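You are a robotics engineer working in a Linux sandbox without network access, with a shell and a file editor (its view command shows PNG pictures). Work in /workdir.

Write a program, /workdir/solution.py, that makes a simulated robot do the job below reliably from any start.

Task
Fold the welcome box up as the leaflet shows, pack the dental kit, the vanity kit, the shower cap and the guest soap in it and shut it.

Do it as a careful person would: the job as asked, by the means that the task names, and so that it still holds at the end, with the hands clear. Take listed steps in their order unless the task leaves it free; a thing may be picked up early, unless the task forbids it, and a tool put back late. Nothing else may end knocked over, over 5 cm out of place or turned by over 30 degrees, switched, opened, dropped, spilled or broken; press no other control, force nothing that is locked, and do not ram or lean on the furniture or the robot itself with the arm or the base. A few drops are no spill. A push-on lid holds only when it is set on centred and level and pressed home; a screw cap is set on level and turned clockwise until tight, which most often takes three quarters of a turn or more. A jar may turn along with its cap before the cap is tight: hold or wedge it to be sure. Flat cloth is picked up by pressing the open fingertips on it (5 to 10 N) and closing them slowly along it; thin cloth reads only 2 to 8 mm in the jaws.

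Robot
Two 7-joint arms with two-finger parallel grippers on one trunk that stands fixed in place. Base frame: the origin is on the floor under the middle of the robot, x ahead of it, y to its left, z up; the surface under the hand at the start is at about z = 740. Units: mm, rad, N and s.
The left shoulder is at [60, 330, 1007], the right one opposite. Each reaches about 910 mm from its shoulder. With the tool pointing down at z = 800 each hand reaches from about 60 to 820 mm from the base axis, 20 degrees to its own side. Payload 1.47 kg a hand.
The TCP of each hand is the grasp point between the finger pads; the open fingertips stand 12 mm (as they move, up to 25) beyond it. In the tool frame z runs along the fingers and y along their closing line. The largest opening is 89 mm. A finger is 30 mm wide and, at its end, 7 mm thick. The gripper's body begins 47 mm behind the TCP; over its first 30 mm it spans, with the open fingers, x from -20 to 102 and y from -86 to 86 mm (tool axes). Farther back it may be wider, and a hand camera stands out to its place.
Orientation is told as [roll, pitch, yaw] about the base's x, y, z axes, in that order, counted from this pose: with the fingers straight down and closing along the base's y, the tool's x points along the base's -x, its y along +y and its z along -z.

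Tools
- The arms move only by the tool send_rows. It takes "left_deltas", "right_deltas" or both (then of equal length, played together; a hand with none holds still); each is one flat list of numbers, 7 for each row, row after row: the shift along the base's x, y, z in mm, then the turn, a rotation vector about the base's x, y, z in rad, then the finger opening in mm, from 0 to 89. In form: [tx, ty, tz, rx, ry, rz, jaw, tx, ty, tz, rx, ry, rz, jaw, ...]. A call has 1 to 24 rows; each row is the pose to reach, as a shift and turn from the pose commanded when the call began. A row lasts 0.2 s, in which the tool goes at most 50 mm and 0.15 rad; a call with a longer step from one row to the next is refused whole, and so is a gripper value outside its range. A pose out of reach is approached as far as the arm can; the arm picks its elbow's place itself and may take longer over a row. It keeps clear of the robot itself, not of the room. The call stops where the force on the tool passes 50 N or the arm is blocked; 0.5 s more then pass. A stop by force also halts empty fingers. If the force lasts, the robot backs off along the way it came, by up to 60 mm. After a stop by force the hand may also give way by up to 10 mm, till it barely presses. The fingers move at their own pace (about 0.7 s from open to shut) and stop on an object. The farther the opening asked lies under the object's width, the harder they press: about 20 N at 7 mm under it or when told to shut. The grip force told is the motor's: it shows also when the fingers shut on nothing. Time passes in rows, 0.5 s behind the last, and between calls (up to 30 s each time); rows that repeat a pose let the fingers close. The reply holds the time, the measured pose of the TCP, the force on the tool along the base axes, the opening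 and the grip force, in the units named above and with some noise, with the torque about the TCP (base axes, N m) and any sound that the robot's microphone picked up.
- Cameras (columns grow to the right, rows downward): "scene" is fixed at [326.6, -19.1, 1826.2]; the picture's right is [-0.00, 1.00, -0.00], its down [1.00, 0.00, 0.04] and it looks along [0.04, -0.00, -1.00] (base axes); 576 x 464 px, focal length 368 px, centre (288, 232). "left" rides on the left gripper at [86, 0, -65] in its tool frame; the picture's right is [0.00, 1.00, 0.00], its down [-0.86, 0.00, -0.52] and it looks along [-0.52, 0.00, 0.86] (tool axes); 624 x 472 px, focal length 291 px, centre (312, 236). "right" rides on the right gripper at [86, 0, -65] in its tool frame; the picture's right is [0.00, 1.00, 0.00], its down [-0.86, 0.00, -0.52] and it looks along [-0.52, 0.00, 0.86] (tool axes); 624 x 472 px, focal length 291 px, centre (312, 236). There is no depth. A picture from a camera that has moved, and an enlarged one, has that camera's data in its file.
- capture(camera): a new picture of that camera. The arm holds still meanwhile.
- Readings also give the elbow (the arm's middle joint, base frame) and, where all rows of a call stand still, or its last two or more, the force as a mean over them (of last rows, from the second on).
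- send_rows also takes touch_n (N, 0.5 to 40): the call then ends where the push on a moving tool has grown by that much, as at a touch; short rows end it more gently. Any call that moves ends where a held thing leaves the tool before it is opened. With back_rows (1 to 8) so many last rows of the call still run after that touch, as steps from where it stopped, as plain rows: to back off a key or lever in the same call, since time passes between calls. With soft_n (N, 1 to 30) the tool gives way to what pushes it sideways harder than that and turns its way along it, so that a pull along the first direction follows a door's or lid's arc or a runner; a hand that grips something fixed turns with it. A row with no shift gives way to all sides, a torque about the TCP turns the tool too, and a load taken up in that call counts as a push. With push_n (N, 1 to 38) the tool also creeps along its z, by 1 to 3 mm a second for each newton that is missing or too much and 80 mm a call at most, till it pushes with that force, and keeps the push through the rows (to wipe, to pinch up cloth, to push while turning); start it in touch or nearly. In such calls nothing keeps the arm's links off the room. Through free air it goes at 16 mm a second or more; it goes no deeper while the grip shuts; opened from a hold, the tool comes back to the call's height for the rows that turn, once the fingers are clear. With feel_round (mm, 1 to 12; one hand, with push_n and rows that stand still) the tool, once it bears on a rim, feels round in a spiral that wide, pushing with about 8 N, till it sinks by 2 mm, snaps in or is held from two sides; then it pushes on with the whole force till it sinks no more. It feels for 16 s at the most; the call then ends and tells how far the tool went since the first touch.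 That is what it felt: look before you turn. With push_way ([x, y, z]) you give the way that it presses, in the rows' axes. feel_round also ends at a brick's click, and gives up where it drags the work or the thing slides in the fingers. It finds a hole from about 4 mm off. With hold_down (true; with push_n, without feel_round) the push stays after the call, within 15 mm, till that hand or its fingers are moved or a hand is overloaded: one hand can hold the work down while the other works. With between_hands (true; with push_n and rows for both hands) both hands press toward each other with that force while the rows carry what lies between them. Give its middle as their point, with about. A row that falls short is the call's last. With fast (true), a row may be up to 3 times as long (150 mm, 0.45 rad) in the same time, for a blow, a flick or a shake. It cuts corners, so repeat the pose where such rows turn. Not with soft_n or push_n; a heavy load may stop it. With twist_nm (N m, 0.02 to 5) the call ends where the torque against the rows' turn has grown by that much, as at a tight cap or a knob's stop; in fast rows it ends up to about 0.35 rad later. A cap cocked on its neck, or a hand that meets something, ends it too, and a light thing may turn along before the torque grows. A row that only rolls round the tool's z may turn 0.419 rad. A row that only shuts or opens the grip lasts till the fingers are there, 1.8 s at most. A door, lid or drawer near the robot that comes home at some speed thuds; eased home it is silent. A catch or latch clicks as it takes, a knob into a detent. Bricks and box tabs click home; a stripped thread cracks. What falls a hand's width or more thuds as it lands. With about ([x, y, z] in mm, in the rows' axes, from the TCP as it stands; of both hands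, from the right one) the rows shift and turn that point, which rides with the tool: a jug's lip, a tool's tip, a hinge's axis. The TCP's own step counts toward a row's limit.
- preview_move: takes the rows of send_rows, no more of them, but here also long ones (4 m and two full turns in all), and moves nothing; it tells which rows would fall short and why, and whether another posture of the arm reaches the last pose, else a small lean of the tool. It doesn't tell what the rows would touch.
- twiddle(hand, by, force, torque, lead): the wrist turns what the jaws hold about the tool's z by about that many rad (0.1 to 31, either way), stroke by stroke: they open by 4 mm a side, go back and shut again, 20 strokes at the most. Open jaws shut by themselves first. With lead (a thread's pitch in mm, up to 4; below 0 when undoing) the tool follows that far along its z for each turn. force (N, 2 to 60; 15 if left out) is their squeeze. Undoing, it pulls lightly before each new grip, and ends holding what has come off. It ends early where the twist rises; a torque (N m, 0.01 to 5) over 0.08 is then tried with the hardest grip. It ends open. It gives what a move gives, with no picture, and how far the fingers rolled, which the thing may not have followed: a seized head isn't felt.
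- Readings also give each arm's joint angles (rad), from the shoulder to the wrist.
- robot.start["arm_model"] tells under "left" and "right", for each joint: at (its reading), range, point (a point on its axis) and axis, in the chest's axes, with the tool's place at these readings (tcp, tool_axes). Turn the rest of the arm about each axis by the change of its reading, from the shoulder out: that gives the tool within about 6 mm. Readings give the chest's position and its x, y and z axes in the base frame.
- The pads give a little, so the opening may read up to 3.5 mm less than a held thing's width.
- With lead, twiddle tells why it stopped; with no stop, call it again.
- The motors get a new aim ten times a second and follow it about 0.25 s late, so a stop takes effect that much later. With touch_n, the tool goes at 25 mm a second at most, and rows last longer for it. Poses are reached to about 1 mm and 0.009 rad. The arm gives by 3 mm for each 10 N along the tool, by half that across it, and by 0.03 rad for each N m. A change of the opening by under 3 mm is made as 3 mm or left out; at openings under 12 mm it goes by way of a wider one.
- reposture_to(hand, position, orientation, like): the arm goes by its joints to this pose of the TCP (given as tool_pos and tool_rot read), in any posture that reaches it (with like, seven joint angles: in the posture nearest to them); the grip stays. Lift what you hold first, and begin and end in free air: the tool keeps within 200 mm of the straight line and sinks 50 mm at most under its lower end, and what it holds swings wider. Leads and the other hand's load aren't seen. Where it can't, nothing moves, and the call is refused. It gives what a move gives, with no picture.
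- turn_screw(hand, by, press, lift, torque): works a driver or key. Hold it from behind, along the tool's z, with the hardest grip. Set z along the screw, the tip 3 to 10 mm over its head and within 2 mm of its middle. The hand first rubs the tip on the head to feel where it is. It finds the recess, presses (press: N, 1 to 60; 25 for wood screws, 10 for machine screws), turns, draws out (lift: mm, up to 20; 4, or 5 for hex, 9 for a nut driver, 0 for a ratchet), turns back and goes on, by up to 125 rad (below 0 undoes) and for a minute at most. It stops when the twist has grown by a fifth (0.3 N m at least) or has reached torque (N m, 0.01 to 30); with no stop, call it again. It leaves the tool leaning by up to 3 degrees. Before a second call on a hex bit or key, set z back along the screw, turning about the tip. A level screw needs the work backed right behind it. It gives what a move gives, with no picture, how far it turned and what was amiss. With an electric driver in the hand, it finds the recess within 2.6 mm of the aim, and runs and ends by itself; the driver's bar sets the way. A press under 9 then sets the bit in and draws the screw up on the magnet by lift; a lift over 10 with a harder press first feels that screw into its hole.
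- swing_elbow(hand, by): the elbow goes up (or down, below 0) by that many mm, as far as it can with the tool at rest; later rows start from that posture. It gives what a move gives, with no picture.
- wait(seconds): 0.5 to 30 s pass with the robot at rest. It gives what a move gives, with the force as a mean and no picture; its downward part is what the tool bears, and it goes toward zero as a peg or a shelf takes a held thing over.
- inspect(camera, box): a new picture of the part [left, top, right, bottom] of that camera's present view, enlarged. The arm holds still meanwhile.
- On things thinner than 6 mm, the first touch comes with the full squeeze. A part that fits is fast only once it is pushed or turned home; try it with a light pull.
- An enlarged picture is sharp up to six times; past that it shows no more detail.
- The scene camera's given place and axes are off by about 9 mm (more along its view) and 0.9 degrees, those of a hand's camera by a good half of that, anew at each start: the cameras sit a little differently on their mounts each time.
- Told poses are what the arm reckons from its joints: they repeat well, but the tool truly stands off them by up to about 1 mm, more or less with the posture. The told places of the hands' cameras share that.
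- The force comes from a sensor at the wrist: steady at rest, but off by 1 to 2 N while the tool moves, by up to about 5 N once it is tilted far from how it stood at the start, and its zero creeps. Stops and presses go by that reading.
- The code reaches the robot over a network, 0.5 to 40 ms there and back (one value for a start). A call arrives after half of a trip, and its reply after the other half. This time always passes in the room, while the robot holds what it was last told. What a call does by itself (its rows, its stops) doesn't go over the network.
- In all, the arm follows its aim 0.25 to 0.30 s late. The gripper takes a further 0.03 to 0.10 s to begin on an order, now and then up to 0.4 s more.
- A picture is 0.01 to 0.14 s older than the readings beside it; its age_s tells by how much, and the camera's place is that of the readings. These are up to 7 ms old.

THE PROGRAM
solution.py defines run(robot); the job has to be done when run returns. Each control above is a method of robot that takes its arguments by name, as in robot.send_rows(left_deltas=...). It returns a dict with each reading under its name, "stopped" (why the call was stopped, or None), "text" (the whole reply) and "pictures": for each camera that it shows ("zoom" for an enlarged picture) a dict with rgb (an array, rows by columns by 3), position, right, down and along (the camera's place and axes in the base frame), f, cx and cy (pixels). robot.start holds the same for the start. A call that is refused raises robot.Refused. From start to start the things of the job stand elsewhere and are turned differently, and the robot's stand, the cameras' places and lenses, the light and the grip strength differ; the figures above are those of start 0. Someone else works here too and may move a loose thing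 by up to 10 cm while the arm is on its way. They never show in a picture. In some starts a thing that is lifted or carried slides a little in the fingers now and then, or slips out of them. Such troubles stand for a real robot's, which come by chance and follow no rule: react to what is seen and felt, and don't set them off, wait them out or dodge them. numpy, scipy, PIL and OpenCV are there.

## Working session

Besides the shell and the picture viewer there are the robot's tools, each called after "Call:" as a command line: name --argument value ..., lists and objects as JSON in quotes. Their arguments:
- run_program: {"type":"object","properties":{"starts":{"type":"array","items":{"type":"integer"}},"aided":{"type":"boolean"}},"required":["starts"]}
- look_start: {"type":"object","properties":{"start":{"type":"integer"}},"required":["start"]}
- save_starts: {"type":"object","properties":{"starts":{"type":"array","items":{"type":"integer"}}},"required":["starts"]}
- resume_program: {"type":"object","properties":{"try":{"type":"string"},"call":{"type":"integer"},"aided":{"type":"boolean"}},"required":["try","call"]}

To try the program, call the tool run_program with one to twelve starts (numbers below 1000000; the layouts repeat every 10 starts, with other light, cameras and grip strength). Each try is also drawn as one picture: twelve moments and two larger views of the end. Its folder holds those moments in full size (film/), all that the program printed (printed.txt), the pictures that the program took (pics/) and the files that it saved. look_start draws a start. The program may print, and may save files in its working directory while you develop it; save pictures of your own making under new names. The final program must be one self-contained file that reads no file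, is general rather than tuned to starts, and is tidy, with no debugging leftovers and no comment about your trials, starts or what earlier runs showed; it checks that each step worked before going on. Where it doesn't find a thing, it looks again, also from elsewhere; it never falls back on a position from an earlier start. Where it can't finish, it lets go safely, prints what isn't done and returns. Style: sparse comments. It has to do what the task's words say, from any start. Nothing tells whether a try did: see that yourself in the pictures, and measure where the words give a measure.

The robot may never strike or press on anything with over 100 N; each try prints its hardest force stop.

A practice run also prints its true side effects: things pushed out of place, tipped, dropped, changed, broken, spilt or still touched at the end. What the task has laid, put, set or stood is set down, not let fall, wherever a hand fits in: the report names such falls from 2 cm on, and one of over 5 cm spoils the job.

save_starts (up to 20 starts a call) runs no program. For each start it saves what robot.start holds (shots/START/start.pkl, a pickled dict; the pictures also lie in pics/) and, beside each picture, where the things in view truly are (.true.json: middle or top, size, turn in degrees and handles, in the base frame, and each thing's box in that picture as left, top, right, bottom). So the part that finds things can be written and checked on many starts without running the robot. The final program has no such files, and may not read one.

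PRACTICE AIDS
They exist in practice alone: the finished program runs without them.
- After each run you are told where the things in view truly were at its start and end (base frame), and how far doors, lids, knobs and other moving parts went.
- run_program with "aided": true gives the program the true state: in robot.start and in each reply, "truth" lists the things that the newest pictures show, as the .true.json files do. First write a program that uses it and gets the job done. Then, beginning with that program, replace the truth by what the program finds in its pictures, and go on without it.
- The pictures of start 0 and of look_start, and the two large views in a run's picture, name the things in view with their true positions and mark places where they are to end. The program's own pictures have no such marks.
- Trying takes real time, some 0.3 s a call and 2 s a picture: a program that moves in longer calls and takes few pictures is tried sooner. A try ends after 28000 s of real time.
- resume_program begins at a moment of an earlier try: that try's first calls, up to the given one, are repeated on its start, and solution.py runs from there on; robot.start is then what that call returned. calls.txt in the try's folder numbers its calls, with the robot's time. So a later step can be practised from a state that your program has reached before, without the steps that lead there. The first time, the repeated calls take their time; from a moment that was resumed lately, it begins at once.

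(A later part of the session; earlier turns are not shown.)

```bash
cd /workdir && cat src/d_poses.py
```

```text
# ---------------------------------------------------------------- hand poses

BASE_FRONT = 185
FINGERTIP = np.array([(x, s * y, z) for x in (-15, 15) for s in (-1, 1) for y, z in ((7, 0), (12, -9))], float)


def floor_hold(B, hand, roll=90, jaw=89, lean=8):
    return B.aim(hand, (48, 0, 2), roll=roll, lean=lean, jaw=jaw)


def side_station(hand, edge):
    """Where a side wall overhangs the table's edge while the blank clears the robot's base."""
    outline = np.vstack([panel[3] for panel in PANELS.values()])
    for turn in range(14, 90, 2):
        B = Frame.on_table(edge - 14 + 136 * sin(turn) + 47 * cos(turn), 60 * SIGN[hand], -90 - SIGN[hand] * turn)
        if B.world(outline)[:, 0].min() > BASE_FRONT:
            break
    return B


def front_station(edge):
    return Frame.on_table(np.clip(497, edge + 110, edge + 150), 0, -90)


def next_stage(B, goal, edge):
    """The next place on the way to goal: long turns are made in the middle of the table."""
    turn = wrap(goal.yaw - B.yaw)
    if abs(turn) < 85:
        return goal
    hub = vec(edge + 200, 0, TABLE)
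    far = np.linalg.norm(B.point(0, 59, 0) - hub) > 50
    return Frame(hub, rot((0, 0, B.yaw + np.sign(turn) * (5 if far else 60)))).shifted(0, -59, 0)


def slide_path(start, goal):
    """The blank only turns while it slides, so a turn on the spot is made in small circles."""
    turn = wrap(goal.yaw - start.yaw)
    a, b = start.point(0, 59, 0), goal.point(0, 59, 0)
    distance = np.linalg.norm(goal.origin - start.origin)
    laps = np.ceil(abs(turn) / 18) if abs(turn) > 1.5 + 0.1 * distance else 0
    n = int(max(8 * laps, distance / 18 + 1, abs(turn) / 3 + 1))
    return [Frame(a + (b - a) * t + 18 * vec(1 - cos(360 * laps * t), sin(360 * laps * t), 0),
                  rot((0, 0, start.yaw + turn * t))).shifted(0, -59, 0) for t in np.arange(1, n + 1) / n]


def side_pitch(B):
    """Keeps the wrist away from the arm's own base where the blank is turned far."""
    return min(14 - abs(wrap(B.yaw + 90)), 0)


def side_tip(B, hand, X, Y, Z, finger=-7):
    return B.aim(hand, (X, Y, Z), lean=30, pitch=side_pitch(B), offset=(0, finger))


def side_push(B, hand, angle, Y=0):
    if angle < 60:
        return side_tip(B, hand, 89.5 + 51 * cos(angle), Y, 51 * sin(angle) - 11.3)
    X, Z = 96 + 40 * cos(angle) + sin(angle), 1 + 40 * sin(angle) - cos(angle)
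    return side_tip(B, hand, X, Y, Z, -7 if angle < 120 else 7)


def ear_push(B, hand, end, angle, radius=44, gap=0, Z=10):
    along, out = vec(-sin(angle), end * cos(angle), 0), vec(cos(angle), end * sin(angle), 0)
    p = vec(96, end * 67.5, Z) + radius * along + out * (1 + gap + 15 * abs(out[0]) + 8 * abs(out[1]))
    return B.aim(hand, p, roll=90, lean=12 * max(out[0], 0), pitch=-12 * out[1])


def front_tip(B, Y, Z, pitch=30, jaw=0, back=7):
    """The right hand with its rear finger at (Y, Z)."""
    return B.aim(RIGHT, (26, Y, Z), roll=90, pitch=pitch, jaw=jaw, offset=(0, -jaw / 2 - back))


def front_roll(B, angle, radius, pitch, jaw=None):
    """The rear finger on the inner wall, which hangs angle below the level from the wall's top."""
    skin = 1 + 2.2 * max(sin(angle), 0)
    Y = -67.3 + radius * cos(angle) + skin * sin(angle)
    Z = 53.5 - radius * sin(angle) + skin * cos(angle)
    return front_tip(B, Y, Z, pitch, jaw or (Y + 72) / cos(pitch), back=7 * (angle < -pitch))


def wall_grip(B, Z=15, jaw=0):
    return B.aim(LEFT, (30, -67.5, Z), roll=90, jaw=jaw)


def lid_grip(L, hand, X, jaw=0, inward=0):
    return L.aim(hand, (X, 80, inward), lean=90, jaw=jaw)


def wing_push(L, hand, angle, radius=34, gap=0):
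    X = 92.5 + radius * cos(angle) + (1 + gap) * sin(angle)
    Z = radius * sin(angle) - (1 + gap) * cos(angle) - np.interp(angle, [0, 25, 80, 100], [12, 7, 7, 0])
    return lid_grip(L, hand, X, 50, Z - 25)


def wing_hold(L, hand, jaw, X=44):
    """One finger on the lid's outer face and one over the folded wing."""
    return lid_grip(L, hand, X, jaw, jaw / 2 - 2)


def flap_push(L, angle, radius=32, gap=0):
    Y = 132 + radius * cos(angle) + (1 + gap) * sin(angle)
    Z = radius * sin(angle) - (1 + gap) * cos(angle) - np.interp(angle, [0, 29, 80, 100], [12, 7, 7, -7])
    return L.aim(LEFT, (20, Y, Z), roll=90, pitch=-90)


def under_lid(B, opening):
    L, Q = B.lid(opening), B.aim(RIGHT, (0, 0, 0), lean=90)[1]
    out = L.way(0, 0, -1)
    return L.point(52, 112, -1) + out * np.max(-FINGERTIP @ Q.T @ out) - tip_length(0) * Q[:, 2], Q, 0


def lid_cradle(B, opening, flap, radius=26):
    """One finger on the lid's outer face and one on the flap's."""
    span = vec(28 + radius * cos(flap) + sin(flap), 1 + radius * sin(flap) - cos(flap))
    jaw = np.linalg.norm(span)
    F = B.lid(opening).shifted(0, 104, -1).tilted(-np.degrees(np.arctan2(*span)))
    return F.aim(RIGHT, (52, 15, jaw / 2), lean=90, jaw=jaw)


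def item_grip(hand, name, item, near_roll=25):
    """The grip across the item's width, the way round that is nearer to near_roll."""
    roll = near_roll + wrap(-SIGN[hand] * item['yaw'] - near_roll, 180)
    width = ITEMS[name][1]
    return upright(hand, (item['x'], item['y'], TABLE + item['z'] + 8 + tip_length(width)), roll, width - 5)
```

```bash
cd /workdir && sed -n 1,340p src/e_job.py
```

```text
# ---------------------------------------------------------------- the job

SIDES, EARS, WINGS = ([name for name in FLAT if name.endswith(kind)] for kind in ('side', 'ear', 'wing'))
PLACE = {'x': 30, 'y': 30, 'yaw': 10}
HAND_MOUNT = (5, 5, 10, 0.6, 0.6, 0.6, 0.5, 2)
SCENE_MOUNT = (10, 10, 15, 1, 1, 1, 0.5, 1)

# X, Y and height in the box; the front strip stays free for the flap
PACKING = {
    'dental kit': (0, 38, 2),
    'vanity kit': (32, -14, 2),
    'shower cap': (32, -14, 20),
    'guest soap': (-45, -14, 2),
}


def require(condition, problem):
    if not condition:
        raise Trouble(problem)


def hand_for(y):
    return LEFT if y > 0 else RIGHT


def around(place, reach):
    return place['x'] - reach, place['x'] + reach, place['y'] - reach, place['y'] + reach


class Job:
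    def __init__(self, robot):
        self.arms = Arms(robot)
        self.eyes = Eyes(self.arms)
        self.box = {**FLAT, 'x': 550.0, 'y': 0.0, 'yaw': 0.0}
        self.edge, self.edge_slope = None, 0.0
        self.items = {}
        self.holder = None

    @property
    def B(self):
        return frame_of(self.box)

    # ------------------------------------------------------------ looking

    def lookout(self, hand):
        x = np.clip(self.box['x'] + 30, 420, 560)
        return BENCH.aim(hand, (250, x, 210), roll=90, lean=20, jaw=89)

    def stand_back(self, *hands):
        for hand in hands:
            if hand == self.holder:
                self.holder = None
                self.arms.lift(hand)
        self.arms.travel({hand: self.lookout(hand) for hand in hands})
        for hand in hands:
            self.arms.unwind(hand)

    def look_from(self, hand, pose):
        try:
            self.arms.travel({hand: pose})
        except Trouble:
            pass  # a picture from short of the aim serves as well
        return self.eyes.capture(hand)

    def survey(self):
        """Find the blank and the table's edge, and calibrate the cameras on the blank's outline."""
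        arms, eyes = self.arms, self.eyes
        aside = {hand: upright(hand, (400, -s * 480, 1040), -155) for hand, s in SIGN.items()}
        arms.travel(aside)
        scene = eyes.capture('scene')
        self.box = search_box(scene, self.box, range(0, 360, 5))
        close = eyes.close_up(self.box)
        self.box, share = fit_box([close], self.box, PLACE)
        require(share > 0.3, 'the blank was not found')

        x, y, _ = self.B.point(0, 50, 0)
        views, edge_views = [], [scene]
        for hand, s in SIGN.items():
            out = np.clip(-s * y, -20, 200)
            for ahead, sideways, height, roll in ((min(x - 40, 580), out + 60, 970, -180),
                                                  (min(x + 20, 560), out + 120, 980, 0),
                                                  (430, 280, 1000, 0),
                                                  (min(x, 580), out + 190, 950, 90)):
                views.append(self.look_from(hand, upright(hand, (ahead, -s * sideways, height), roll)))
                edge_views += views[-1:] * (roll >= 0)
            self.stand_back(hand)

        box, _ = fit_box(views, self.box, PLACE, reaches=(30, 20, 12))
        mounts = {(hand, i): spread for hand in SIGN for i, spread in enumerate(HAND_MOUNT)}
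        state, share = fit_box(views, {**box, **eyes.mounts}, {**PLACE, **mounts}, reaches=(20, 14, 8, 5, 3, 2.5))
        require(share > 0.8, "the hand cameras' pictures of the blank disagree")
        mounts = {('scene', i): spread for i, spread in enumerate(SCENE_MOUNT)}
        state, share = fit_box([close], state, mounts, reaches=(40, 25, 14, 8, 5, 3, 2.5))
        require(share > 0.7, 'the blank moved during the survey')
        eyes.mounts.update({key: state[key] for key in eyes.mounts})
        self.box = {key: state[key] for key in self.box}

        self.edge, self.edge_slope, clarity = find_edge(edge_views, self.box)
        require(clarity > 0.25, "the table's edge was not found")
        for name in ITEMS:
            found = (find_item(view, name, self.table()) for view in [scene] + views)
            self.items[name] = next(filter(None, found), None)

    def table(self):
        return self.edge, self.edge + 490, -580, 580

    def observe(self, *hands, folds=()):
        """Update the box's place and folds; the named folds are searched over their whole range."""
        views = [self.eyes.close_up(self.box)] + [self.eyes.capture(hand) for hand in hands]
        free = {**PLACE, **{name: 5 if self.box[name] > 12 else 1.5 for name in FLAT}}
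        wide = (25, 14, 8, 5, 3, 2.5)
        box, share = fit_box(views, self.box, free, reaches=wide)
        if share < 0.6:
            start = search_box(self.eyes.capture('scene'), self.box, self.box['yaw'] + np.arange(-45, 46, 5))
            views[0] = self.eyes.close_up(start)
            box, share = max((box, share), fit_box(views, start, free, reaches=wide), key=lambda fit: fit[1])
        box = {**self.box, **{key: box[key] for key in PLACE}}
        for name in folds:
            expected = self.box[name]
            box[name] = min([expected, *range(0, 121, 10)],
                            key=lambda a: mismatch(views, {**box, name: a}) + 4 * abs(a - expected))
        box, share = fit_box(views, box, {**free, **{name: 8 for name in folds}})
        require(share > 0.4, 'the box was not found')
        self.box.update({key: box[key] for key in (*PLACE, *folds)})
        return box

    # ------------------------------------------------------------ items

    def locate(self, name):
        """Where an item lies; a lost one is looked for from the scene camera and then from both hands."""
        if not self.items[name]:
            self.stand_back(LEFT, RIGHT)
            self.items[name] = find_item(self.eyes.capture('scene'), name, self.table())
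        for hand, s in SIGN.items():
            if not self.items[name]:
                views = (self.look_from(hand, upright(hand, (x, -s * y, 1000), 90))
                         for x, y in ((420, 400), (640, 400), (640, 160), (420, 160), (470, 20)))
                self.items[name] = next(filter(None, (find_item(view, name, self.table()) for view in views)), None)
                self.stand_back(hand)
        require(self.items[name], f'the {name} was not found')
        return self.items[name]

    def in_box(self, item):
        X, Y, _ = self.B.local(vec(item['x'], item['y'], TABLE))
        return abs(X) < 96 and abs(Y) < 70

    def pick(self, name):
        """Take an item across its width; returns the hand that holds it."""
        arms, width = self.arms, ITEMS[name][1]
        for attempt in range(6):
            item = self.locate(name)
            hand, inside = hand_for(item['y']), self.in_box(item)
            near_roll = 90 if inside else 25
            arms.travel({hand: moved(item_grip(hand, name, item, near_roll), (90 if inside else 60) * UP, 89)})
            view = self.eyes.capture(hand)
            found = [find_item(view, name, around(item, 120), z) for z in ((2, 20) if inside else (0,))]
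            seen = self.items[name] = max(filter(None, found), key=lambda f: f['share'], default=None)
            if not seen or np.hypot(seen['x'] - item['x'], seen['y'] - item['y']) > 25:
                continue
            grip = item_grip(hand, name, seen, split_turn(hand, arms.goal[hand][1])[1])
            grip = moved(grip, 3 * inside * UP + (0, 0, 0, 0, 15, -15)[attempt] * grip[1][:, 0])
            opening = width + (9 if inside else 24 if attempt < 3 else 12)
            arms.go(hand, moved(grip, 55 * UP, opening), least=2)
            blocked = arms.go(hand, moved(grip, jaw=opening), step=5, touch_n=4)
            if not blocked and abs(arms.grip(hand, grip[2]) - width + 1) < 3.5:
                self.items[name] = None
                return hand
            arms.grip(hand, opening)
            arms.lift(hand, 60)
        raise Trouble(f'the {name} could not be picked up')

    def offset_in_hand(self, hand, name):
        """How far the held item has slid from where it was taken."""
        P, Q = self.arms.pose(hand)
        view = self.eyes.capture(hand)
        held = {'x': P[0], 'y': P[1], 'z': P[2] - TABLE - 8 - tip_length(ITEMS[name][1]),
                'yaw': np.degrees(np.arctan2(Q[1, 0], Q[0, 0]))}
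        seen, share = fit_item(view, item_likeness(view, name), name, held, {'x': 8, 'y': 8, 'z': 3}, (14, 8, 5, 3))
        shift = vec(*[seen[key] - held[key] for key in 'xyz'])
        return Q[:, 0] * (shift @ Q[:, 0]) + UP * shift[2] if share > 0.5 else np.zeros(3)

    def carry(self, hand, name, *poses, **options):
        touched = self.arms.go(hand, *poses, **{'step': 35, **options}, carrying=True)
        require(self.arms.width(hand) > ITEMS[name][1] - 4.5, f'the {name} slipped out')
        return touched

    def set_down(self, hand, name, place):
        """Carry the held item at its present height to place, and lower it until it rests."""
        arms = self.arms
        P, Q, _ = arms.goal[hand]
        goal = item_grip(hand, name, place, split_turn(hand, Q)[1])
        height = (P[2] - goal[0][2]) * UP
        self.carry(hand, name, moved(goal, height))
        offset = self.offset_in_hand(hand, name)
        goal = moved(goal, -offset * (1, 1, 0))
        self.carry(hand, name, moved(goal, height), moved(goal, (9 - min(offset[2], 0)) * UP), step=25)
        self.carry(hand, name, moved(goal, -5 * UP), step=1.5, touch_n=2.5)
        arms.grip(hand, ITEMS[name][1] + 7)
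        arms.go(hand, moved(goal, height, arms.goal[hand][2]))
        self.items[name] = place

    def clear_way(self):
        """Set aside the items that lie where the blank or the hands will pass."""
        grid = table_grid(100, 1000, -650, 650, 5)[..., :2]
        first = OTHER[hand_for(self.box['y'])]
        path = [self.B]
        for goal in (side_station(first, self.edge), side_station(OTHER[first], self.edge), front_station(self.edge)):
            while np.linalg.norm(path[-1].origin - goal.origin) + abs(wrap(path[-1].yaw - goal.yaw)) > 1:
                path += slide_path(path[-1], next_stage(path[-1], goal, self.edge))

        def cells(points):
            return (points[:, :2] - grid[0, 0])[:, ::-1] / 5

        def distance_to(outlines):
            return 5 * cv2.distanceTransform(1 - fill(grid.shape[:2], map(cells, outlines)), cv2.DIST_L2, 5)

        def rim(name, item):
            top = item_faces(name, item, True)
            return rim_weights(top, 10)[0] @ top[0]

        def nearest(distance, points):
            return sample(distance, cells(points)[:, None]).min()

        swept = distance_to([B.world(panel[3]) for B in path for panel in PANELS.values()])
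        for name in sorted(ITEMS, key=lambda name: -abs(self.locate(name)['y'])):
            item = self.items[name]
            points = rim(name, item)
            if nearest(swept, points) > 25:
                continue
            others = distance_to([item_faces(n, self.items[n], True)[0] for n in ITEMS if n != name])
            spots = []
            for shift in table_grid(-300, 300, -400, 400, 10, 0).reshape(-1, 3):
                p = points + shift
                if (self.edge + 25 < p[:, 0].min() and p[:, 0].max() < self.edge + 440 and np.abs(p[:, 1]).max() < 500
                        and nearest(swept, p) > 40 and nearest(others, p) > 40):
                    spots.append(shift)
            require(spots, f'there is no room to set the {name} aside')
            shift = min(spots, key=np.linalg.norm)
            hand = self.pick(name)
            self.carry(hand, name, moved(self.arms.goal[hand], 28 * UP))
            self.set_down(hand, name, {**item, 'x': item['x'] + shift[0], 'y': item['y'] + shift[1], 'z': 0})
            self.stand_back(hand)

    def pack(self, name):
        arms = self.arms
        X, Y, Z = PACKING[name]
        hand = self.pick(name)

        def over(X, height):
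            x, y, _ = self.B.point(X, Y, 0)
            return {'x': x, 'y': y, 'z': height, 'yaw': self.box['yaw']}

        here, beside = arms.goal[hand], item_grip(hand, name, over(SIGN[hand] * 200, 28), 90)
        if abs(self.B.local(here[0])[0]) > 170:
            self.carry(hand, name, moved(here, 28 * UP), beside)
        else:
            self.carry(hand, name, moved(here, 72 * UP), moved(beside, 44 * UP), beside)
        self.observe(OTHER[hand])
        self.carry(hand, name, item_grip(hand, name, over(SIGN[hand] * 200, 70), 90))
        place = over(X, Z)
        self.set_down(hand, name, place)

        arms.go(hand, moved(arms.goal[hand], 30 * UP, 89))
        seen = self.items[name] = find_item(self.eyes.capture(hand), name, around(place, 60), Z)
        self.stand_back(hand)
        require(seen and seen['share'] > 0.5 and self.in_box(seen), f'the {name} does not lie in the box')
        X, Y, _ = self.B.local(item_faces(name, seen, True)[0]).T
        require(np.abs(X).max() < 87 and -50 < Y.min(), f'the {name} lies in the way of the lid')

    # ------------------------------------------------------------ holding the blank

    def press(self, hand, pose):
        arms = self.arms
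        if self.holder:
            self.stand_back(self.holder)
        arms.travel({hand: moved(pose, 8 * UP)})
        touched = arms.go(hand, moved(pose, -7 * UP), touch_n=3)
        require(touched and abs(arms.pose(hand)[0][2] - pose[0][2]) < 5, "the box's floor was not felt")
        arms.bear_down(hand, 15)
        self.holder = hand

    def drag(self, hand, path):
        arms, B = self.arms, self.B
        P, Q, jaw = arms.goal[hand]
        rows = [(F.world(B.local(P)), F.R @ B.R.T @ Q, jaw) for F in path]
        onward = unit(rows[-1][0] - ([(P,)] + rows)[-2][0])
        rows += [moved(rows[-1], 2 * onward), rows[-1]]
        end = ''
        while rows and not end:
            sunk = arms.goal[hand][0][2] - P[2]
            end = arms.send({hand: [moved(row, sunk * UP) for row in rows[:24]]},
                            push_n=15, push_way=[0, 0, -1], hold_down=True)
            rows = rows[24:]
        now = arms.goal[hand]
        turn = np.degrees(rotvec(now[1] @ Q.T)[2])
        x, y, _ = now[0] + rot((0, 0, turn)) @ (B.origin - P)
        self.box.update(x=x, y=y, yaw=B.yaw + turn)
        if end:
            self.stand_back(hand)

    def slide_to(self, hand, goal):
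        """Slide the blank by its floor, and keep it held down there."""
        arms = self.arms
        for _ in range(14):
            B = self.B
            stage = next_stage(B, goal, self.edge)
            hold = floor_hold(B, hand)
            if not all(-190 < split_turn(hand, floor_hold(F, hand)[1])[1] < 132 for F in [B] + slide_path(B, stage)):
                hold = floor_hold(B, hand, roll=-90)
            P, Q, _ = arms.goal[hand]
            if (self.holder != hand or np.linalg.norm(P - hold[0]) > 18
                    or np.linalg.norm(rotvec(Q @ hold[1].T)) > 0.4):
                self.press(hand, hold)
            elif np.linalg.norm(B.origin - goal.origin) < 5 and abs(wrap(B.yaw - goal.yaw)) < 3:
                return
            else:
                self.drag(hand, slide_path(B, stage))
            expected = self.B.origin
            self.observe(OTHER[hand])
            if np.linalg.norm(self.B.origin - expected) > 35:
                self.stand_back(hand)
                self.clear_way()
        raise Trouble('the blank could not be slid into place')

    # ------------------------------------------------------------ folding

    def fold_sides(self):
        first = OTHER[hand_for(self.box['y'])]
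        for hand in (first, OTHER[first]):
            if self.box[f'{hand} side'] < 65:
                self.fold_side(hand)

    def fold_side(self, hand):
        """Get a finger under the side where it overhangs the table, and overbend it."""
        arms, name = self.arms, f'{hand} side'
        self.slide_to(OTHER[hand], side_station(hand, self.edge))
        B = self.B
        x, y, _ = B.point(SIGN[hand] * 136, -47, 0)
        Y = -62 + min(0, self.edge + self.edge_slope * y - 7 - x) / B.way(0, 1, 0)[0]
```

```bash
cd /workdir && sed -n 340,660p src/e_job.py
```

```text
        Y = -62 + min(0, self.edge + self.edge_slope * y - 7 - x) / B.way(0, 1, 0)[0]
        Y += 20 * sin(side_pitch(B))
        overbend = np.linspace(75, 141 + side_pitch(B) / 4, 8)
        arms.travel({hand: side_tip(B, hand, 162, Y, 15)}, 820)
        require(not arms.go(hand, side_tip(B, hand, 157, Y, -18), touch_n=6), f'the finger did not get under the {name}')
        arms.go(hand, side_tip(B, hand, 146, Y, -18), *[side_push(B, hand, a, Y) for a in range(10, 71, 10)],
                *[side_push(B, hand, a, y) for a, y in zip(overbend, [Y / 2, -20] + [0] * 6)])
        arms.wait(8)
        arms.go(hand, *[side_push(B, hand, a) for a in (124, 107, 90)],
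                side_tip(B, hand, 115, 0, 45), side_tip(B, hand, 125, 0, 70))
        self.stand_back(hand)
        self.box[name] = 82
        self.observe(hand, folds=[name])
        require(self.box[name] >= 65, f'the {name} does not stand')

    def fold_ears(self):
        holder = self.holder or RIGHT
        self.slide_to(holder, front_station(self.edge))
        for hand in (OTHER[holder], holder):
            ends = [end for end in ('front', 'back') if self.box[f'{hand} {end} ear'] < 55]
            if ends:
                if self.holder != OTHER[hand]:
                    self.press(OTHER[hand], floor_hold(self.B, OTHER[hand], jaw=60, lean=11))
                    self.observe(hand)
                for end in ends:
                    self.fold_ear(hand, end)
                self.stand_back(hand)
        self.stand_back(self.holder)
        self.observe(LEFT, RIGHT, folds=EARS)
        require(min(self.box[name] for name in EARS) >= 55, 'an ear is not folded in')

    def fold_ear(self, hand, end):
        arms, B, e = self.arms, self.B, 1 if end == 'back' else -1
        arms.travel({hand: ear_push(B, hand, e, 0, 48, gap=16)}, 840)
        arms.go(hand, *[ear_push(B, hand, e, a, 48) for a in range(0, 46, 15)],
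                *[ear_push(B, hand, e, a) for a in np.linspace(60, 162, 8)])
        arms.wait(3)
        arms.go(hand, *[ear_push(B, hand, e, a) for a in (144, 126, 108, 90)],
                ear_push(B, hand, e, 80, gap=6), ear_push(B, hand, e, 80, gap=6, Z=70))
        self.box[f'{hand} {end} ear'] = 88

    def hold_side(self):
        """The left hand holds its side wall upright, as a stop for the front wall."""
        arms, B = self.arms, self.B
        arms.travel({LEFT: B.aim(LEFT, (101, 25, 66), pitch=-12, jaw=44)}, 850)
        arms.go(LEFT, B.aim(LEFT, (101, 15, 13), pitch=-12, jaw=44),
                moved(B.aim(LEFT, (96, 15, 10), lean=-1.5, pitch=-12), jaw=30))
        require(0.8 < arms.grip(LEFT, 0) < 3.5, 'the side wall was not gripped')
        arms.bear_down(LEFT, 12)
        self.box['left side'] = 90

    def raise_front(self):
        """Bring the front wall upright, with the inner wall lying level over the ears."""
        arms, B = self.arms, self.B
        if self.box['top'] > 30:
            stages = [B.aim(RIGHT, (26, -72 - r * cos(a), r * sin(a)), roll=90, pitch=50, jaw=70, offset=(0, 35))
                      for a, r in ((35, 55), (50, 42), (70, 42), (90, 42))]
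            arms.travel({RIGHT: stages[0]})
            arms.go(RIGHT, *stages[1:], front_roll(B, 0, 31, 20, 42), least=2)
            return
        arms.travel({RIGHT: front_tip(B, -193, 15)}, 840)
        require(not arms.go(RIGHT, front_tip(B, -189, -14), front_tip(B, -175, -14), touch_n=6),
                'the finger did not get under the inner wall')
        arms.go(RIGHT, *[front_tip(B, -61.5 - 107 * cos(a), 107 * sin(a) - 14) for a in range(0, 51, 10)],
                *[front_tip(B, -69.5 - r * cos(a) - sin(a), 1 + r * sin(a) - cos(a))
                  for a, r in ((60, 88), (70, 86), (80, 84), (90, 84))])
        self.box['front'] = 47
        arms.go(RIGHT, front_roll(B, -70, 30, 26, 20), front_roll(B, -50, 30, 22, 42),
                *[front_roll(B, a, 31, 20, 42) for a in (-30, -15, 0)], least=2)
        self.box.update(top=55, inner=25)

    def squeeze_front(self):
        """The tabs drag on the floor; rocking the shut hand lifts them over it."""
        arms = self.arms
        for pitch, jaw in [(0, 8), (0, 2)] + [(7, 2), (-1, 2)] * 5:
            gap = min(arms.width(RIGHT), 14)
            pose = front_tip(self.B, gap - 71.5, 10 + gap * sin(pitch), pitch, gap, back=0)
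            arms.go(RIGHT, moved(pose, jaw=jaw), least=4)
            if pitch <= 0 and jaw == 2 and arms.width(RIGHT) < 8:
                self.box.update({'front': 90, 'top': 85, 'inner': 95, 'right side': 90})
                return

    def fold_front(self):
        """Raise the front wall, roll the inner wall over the ears and squeeze it home."""
        arms = self.arms
        if self.box['front'] > 78:
            return
        self.hold_side()
        self.observe(RIGHT)
        B = self.B
        self.raise_front()
        for stage in ((15, 32, 18), (30, 33, 14), (45, 35, 8), (60, 36, 3)):
            arms.go(RIGHT, front_roll(B, *stage), least=2)
        for Z, jaw in ((17, 25), (10, 21)):
            arms.go(RIGHT, front_tip(B, jaw - 71.5, Z, 0, jaw, back=0), least=2)
        self.squeeze_front()
        arms.go(RIGHT, moved(front_tip(B, -63.5, 12, 0, 8, back=0), jaw=25), least=3)
        arms.lift(RIGHT)
        arms.grip(LEFT, 30)
        arms.lift(LEFT, 75)
        self.stand_back(LEFT, RIGHT)
        self.observe(LEFT, RIGHT, folds=['front'])
        require(self.box['front'] > 78, 'the front wall did not stay folded')

    def grip_front(self):
        arms, B = self.arms, self.B
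        arms.travel({LEFT: wall_grip(B, 62, 35)}, 840)
        arms.go(LEFT, wall_grip(B, 15, 35), moved(wall_grip(B), jaw=35))
        require(4.5 < arms.grip(LEFT, 0) < 9, 'the front wall was not gripped')

    def lock_tabs(self):
        """Press the front wall's top until both tabs have clicked into the floor."""
        arms, B = self.arms, self.B
        for X, force in ((10, 25), (52, 36), (-52, 36)):
            arms.travel({RIGHT: B.aim(RIGHT, (X, -67.5, 62), roll=90)})
            require(arms.go(RIGHT, B.aim(RIGHT, (X, -67.5, 48), roll=90), step=2, touch_n=3),
                    "the front wall's top was not felt")
            arms.bear_down(RIGHT, 10, keep=False)
            arms.bear_down(RIGHT, force, keep=False)
            arms.lift(RIGHT, 30)
            if arms.clicks >= 2:
                break
        self.stand_back(RIGHT)
        self.box.update(top=90, inner=90)
        self.observe(LEFT, RIGHT)
        if arms.clicks < 2:
            self.grip_front()  # the pinch brings the tabs over their slots for the next try
            raise Trouble('the tabs did not click')

    def lift_lid(self):
        """Tip the tray to get a hand around the right wing, and set it back with the lid half raised."""
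        arms, B = self.arms, self.B

        def tipped(a):
            return B.hinged((0, -70.5, 0), (a, 0, 0))

        arms.go(LEFT, *[wall_grip(tipped(a)) for a in range(5, 26, 5)], carrying=True)
        L = tipped(25).lid(0)
        arms.go(RIGHT, lid_grip(L, RIGHT, 182, 60), lid_grip(L, RIGHT, 107, 60), moved(lid_grip(L, RIGHT, 107), jaw=60))
        require(0.8 < arms.grip(RIGHT, 0) < 3.5, 'the wing was not gripped')
        shares = np.arange(1, 7) / 6
        arms.move({LEFT: [wall_grip(tipped(25 * (1 - t))) for t in shares],
                   RIGHT: [lid_grip(tipped(25 * (1 - t)).lid(45 * t), RIGHT, 107) for t in shares]}, carrying=True)

    def raise_lid(self):
        """Ends with the lid upright in the right hand."""
        arms, B, rest = self.arms, self.B, self.box['back']
        self.grip_front()
        if rest < 20:
            self.lift_lid()
            arms.go(RIGHT, *[lid_grip(B.lid(a), RIGHT, 107) for a in np.linspace(52, 90, 6)], carrying=True)
            arms.grip(RIGHT, 14)
            arms.go(RIGHT, moved(lid_grip(B.lid(90), RIGHT, 64.5), jaw=14))
            require(0.8 < arms.grip(RIGHT, 0) < 3.5, 'the lid was not gripped')
        else:
            L = B.lid(rest)
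            arms.go(RIGHT, lid_grip(L, RIGHT, 182, 50), lid_grip(L, RIGHT, 64.5, 50))
            require(0.8 < arms.grip(RIGHT, 0) < 12, 'the lid was not gripped')
            arms.go(RIGHT, *[lid_grip(B.lid(a), RIGHT, 64.5) for a in np.linspace(rest, 90, 8)], carrying=True)
        arms.grip(LEFT, 30)
        arms.lift(LEFT)

    def fold_flap(self, L):
        """The flap is bent only lightly: its spring is what keeps the box shut."""
        self.arms.go(LEFT, flap_push(L, 60, 95, 30), flap_push(L, 0, 70, 12), flap_push(L, 0, gap=12),
                     *[flap_push(L, a) for a in (0, 15, 30, 45, 60, 75, 90, 100, 112)])
        self.arms.go(LEFT, flap_push(L, 90), flap_push(L, 70, gap=40))

    def fold_wings(self, L):
        """Each wing is bent while the other hand pinches the lid; a long pinch would overfold the left one."""
        arms = self.arms

        def approach(hand):
            return wing_push(L, hand, 0, 90, gap=12), wing_push(L, hand, 0, 32, gap=12)

        def bend(hand, jaw):
            return ([wing_push(L, hand, a) for a in (0, 34, 68, 101, 135)]
                    + [wing_hold(L, hand, 34, 52), wing_hold(L, hand, jaw)])

        arms.go(LEFT, (L.point(-200, 130, 110), *arms.goal[LEFT][1:]), *approach(LEFT), *bend(LEFT, 22))
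        require(arms.width(LEFT) < 25, 'the left wing was not folded')
        arms.grip(RIGHT, 40)
        arms.go(RIGHT, lid_grip(L, RIGHT, 182, 40), *approach(RIGHT))
        arms.move({LEFT: [lid_grip(L, LEFT, 44)] * 9 + [wing_hold(L, LEFT, 22)],
                   RIGHT: [approach(RIGHT)[1], *bend(RIGHT, 18)]})
        require(arms.width(RIGHT) < 21, 'the right wing was not folded')
        arms.wait(6)

    def lid_is_folded(self):
        return self.box['back'] > 20 and self.box['flap'] > 30 and min(self.box[name] for name in WINGS) > 84

    def fold_lid(self):
        arms, B = self.arms, self.B
        if self.lid_is_folded():
            return
        self.raise_lid()
        self.box['back'] = 36
        if self.box['flap'] <= 30:
            self.fold_flap(B.lid(90))
            self.box['flap'] = 54
        self.fold_wings(B.lid(90))
        self.box.update(dict.fromkeys(WINGS, 93))
        arms.move({hand: [wing_hold(B.lid(a), hand, arms.goal[hand][2]) for a in (80, 70, 60, 50, 42)]
                   + [wing_hold(B.lid(42), hand, jaw, 54) for jaw in (30, 40, 50, 60)]
                   + [wing_hold(B.lid(42), hand, 60, 170)] for hand in SIGN})
        self.stand_back(LEFT, RIGHT)
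        self.observe(LEFT, RIGHT, folds=['back', 'flap', *WINGS])
        require(self.lid_is_folded(), 'a fold of the lid did not hold')

    # ------------------------------------------------------------ shutting

    def tuck_lid(self):
        """The right hand brings the lid over and tucks the flap in; the left one keeps the box from sliding."""
        arms, B, rest = self.arms, self.B, min(self.box['back'], 70)

        def wall(up=0, jaw=0, Y=-67.5, pitch=0):
            return B.aim(LEFT, (52 + up * sin(25), Y, 30 + up * cos(25)), 90, 25, pitch, jaw)

        def behind(X, Y, Z):
            return B.aim(LEFT, (X, Y + 12, Z), roll=90, pitch=-5)

        arms.travel({LEFT: wall(70, 32, -75)})
        arms.go(LEFT, wall(0, 32, -75), moved(wall(), jaw=32))
        require(4.5 < arms.grip(LEFT, 0) < 9, 'the front wall was not gripped')

        start = under_lid(B, rest - 7)
        arms.go(RIGHT, moved(start, B.way(110, 0, 60)), moved(start, B.way(90, 0, 0)), start,
                *[under_lid(B, a) for a in np.linspace(rest + 3, 80, 5)])
        arms.go(RIGHT, *[lid_cradle(B, *stage) for stage in
                         ((82, 10), (86, 25), (90, 40), (98, 55), (106, 65), (112, 72), (117, 78))])
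        self.box.update(back=50, lid=30)
        arms.grip(LEFT, 20)
        arms.go(LEFT, wall(0, 20, -67, 14), wall(35, 20, -78, 22), wall(45, 20, -110, 22),
                B.aim(LEFT, (150, -130, 120), 90, 25, jaw=20))
        arms.go(RIGHT, *[lid_cradle(B, a, 78) for a in (127, 137, 145, 152)])

        arms.go(LEFT, behind(160, 90, 120), behind(10, 90, 100), behind(10, 85, 25), behind(10, 70.5, 25))
        for stage in ((154, 92), (156, 110), (160, 112), (164, 112, 22)):
            arms.go(RIGHT, lid_cradle(B, *stage), least=2)
        arms.go(RIGHT, *[lid_cradle(B, a, flap, 22) for a, flap in ((165, 80), (166, 50), (168, 30))])
        self.box.update(back=88, lid=88, flap=88)
        free = moved(arms.goal[RIGHT], 25 * UP)
        arms.go(RIGHT, free, moved(free, B.way(100, 0, 0)), least=2)
        arms.go(LEFT, behind(10, 85, 25), behind(10, 85, 110))

    def shut(self):
        self.observe(LEFT, RIGHT)
        arms, B = self.arms, self.B
        if self.box['back'] + self.box['lid'] < 160:
            self.tuck_lid()
        arms.travel({LEFT: B.aim(LEFT, (10, -30, 75), roll=90, lean=10)}, 875)
        arms.go(LEFT, B.aim(LEFT, (10, -30, 53), roll=90, lean=10), step=4, touch_n=8)
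        arms.wait(3)
        arms.go(LEFT, moved(arms.goal[LEFT], 17 * UP), least=4)
        self.stand_back(LEFT, RIGHT)
        self.observe(LEFT, RIGHT, folds=['back', 'lid', 'flap'])
        require(self.box['back'] + self.box['lid'] > 175 and self.box['flap'] > 70, 'the lid did not stay shut')

    # ------------------------------------------------------------ the whole

    def let_go(self):
        """Open the hands and draw them back along the fingers; one may have to wait for the other."""
        arms, held = self.arms, [RIGHT, LEFT]
        self.holder = None
        for hand in held * 2:
            if hand in held:
                try:
                    arms.sync(hand)
                    P, Q, _ = arms.goal[hand]
                    if P[2] < TABLE + 200:
                        arms.grip(hand, min(arms.width(hand) + 16, 89))
                        arms.go(hand, moved(arms.goal[hand], -80 * Q[:, 2]))
                        arms.sync(hand)
                    self.stand_back(hand)
                    held.remove(hand)
                except Trouble as trouble:
                    print(f'Drawing back the {hand} hand: {trouble}.')

    def steps(self):
        """Label, action, and the folds to look at afresh before it is tried again."""
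        return [
            ('survey the table', self.survey, None),
            ('make room', self.clear_way, []),
            ('fold up the sides', self.fold_sides, SIDES),
            ('fold in the ears', self.fold_ears, EARS),
            ('fold the front wall', self.fold_front, ['front']),
            ('lock its tabs', self.lock_tabs, []),
            ('fold the back wall, wings and flap', self.fold_lid, ['back', 'flap', *WINGS]),
            *[(f'pack the {name}', lambda name=name: self.pack(name), []) for name in ITEMS],
            ('shut the box', self.shut, ['back', 'lid', 'flap']),
        ]

    def attempt(self, label, action, folds, tries=4):
        for i in range(tries):
            try:
                if i and folds is not None:
                    self.observe(LEFT, RIGHT, folds=folds)
                action()
                return True
            except Trouble as trouble:
                print(f'Trying to {label}: {trouble}.')
                self.let_go()
        return False


def run(robot):
    job = Job(robot)
    steps = job.steps()
    for i, step in enumerate(steps):
        if not job.attempt(*step):
            print('Not done: ' + '; '.join(label for label, _, _ in steps[i:]) + '.')
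            return
    print('The box is folded, packed and shut.')
```

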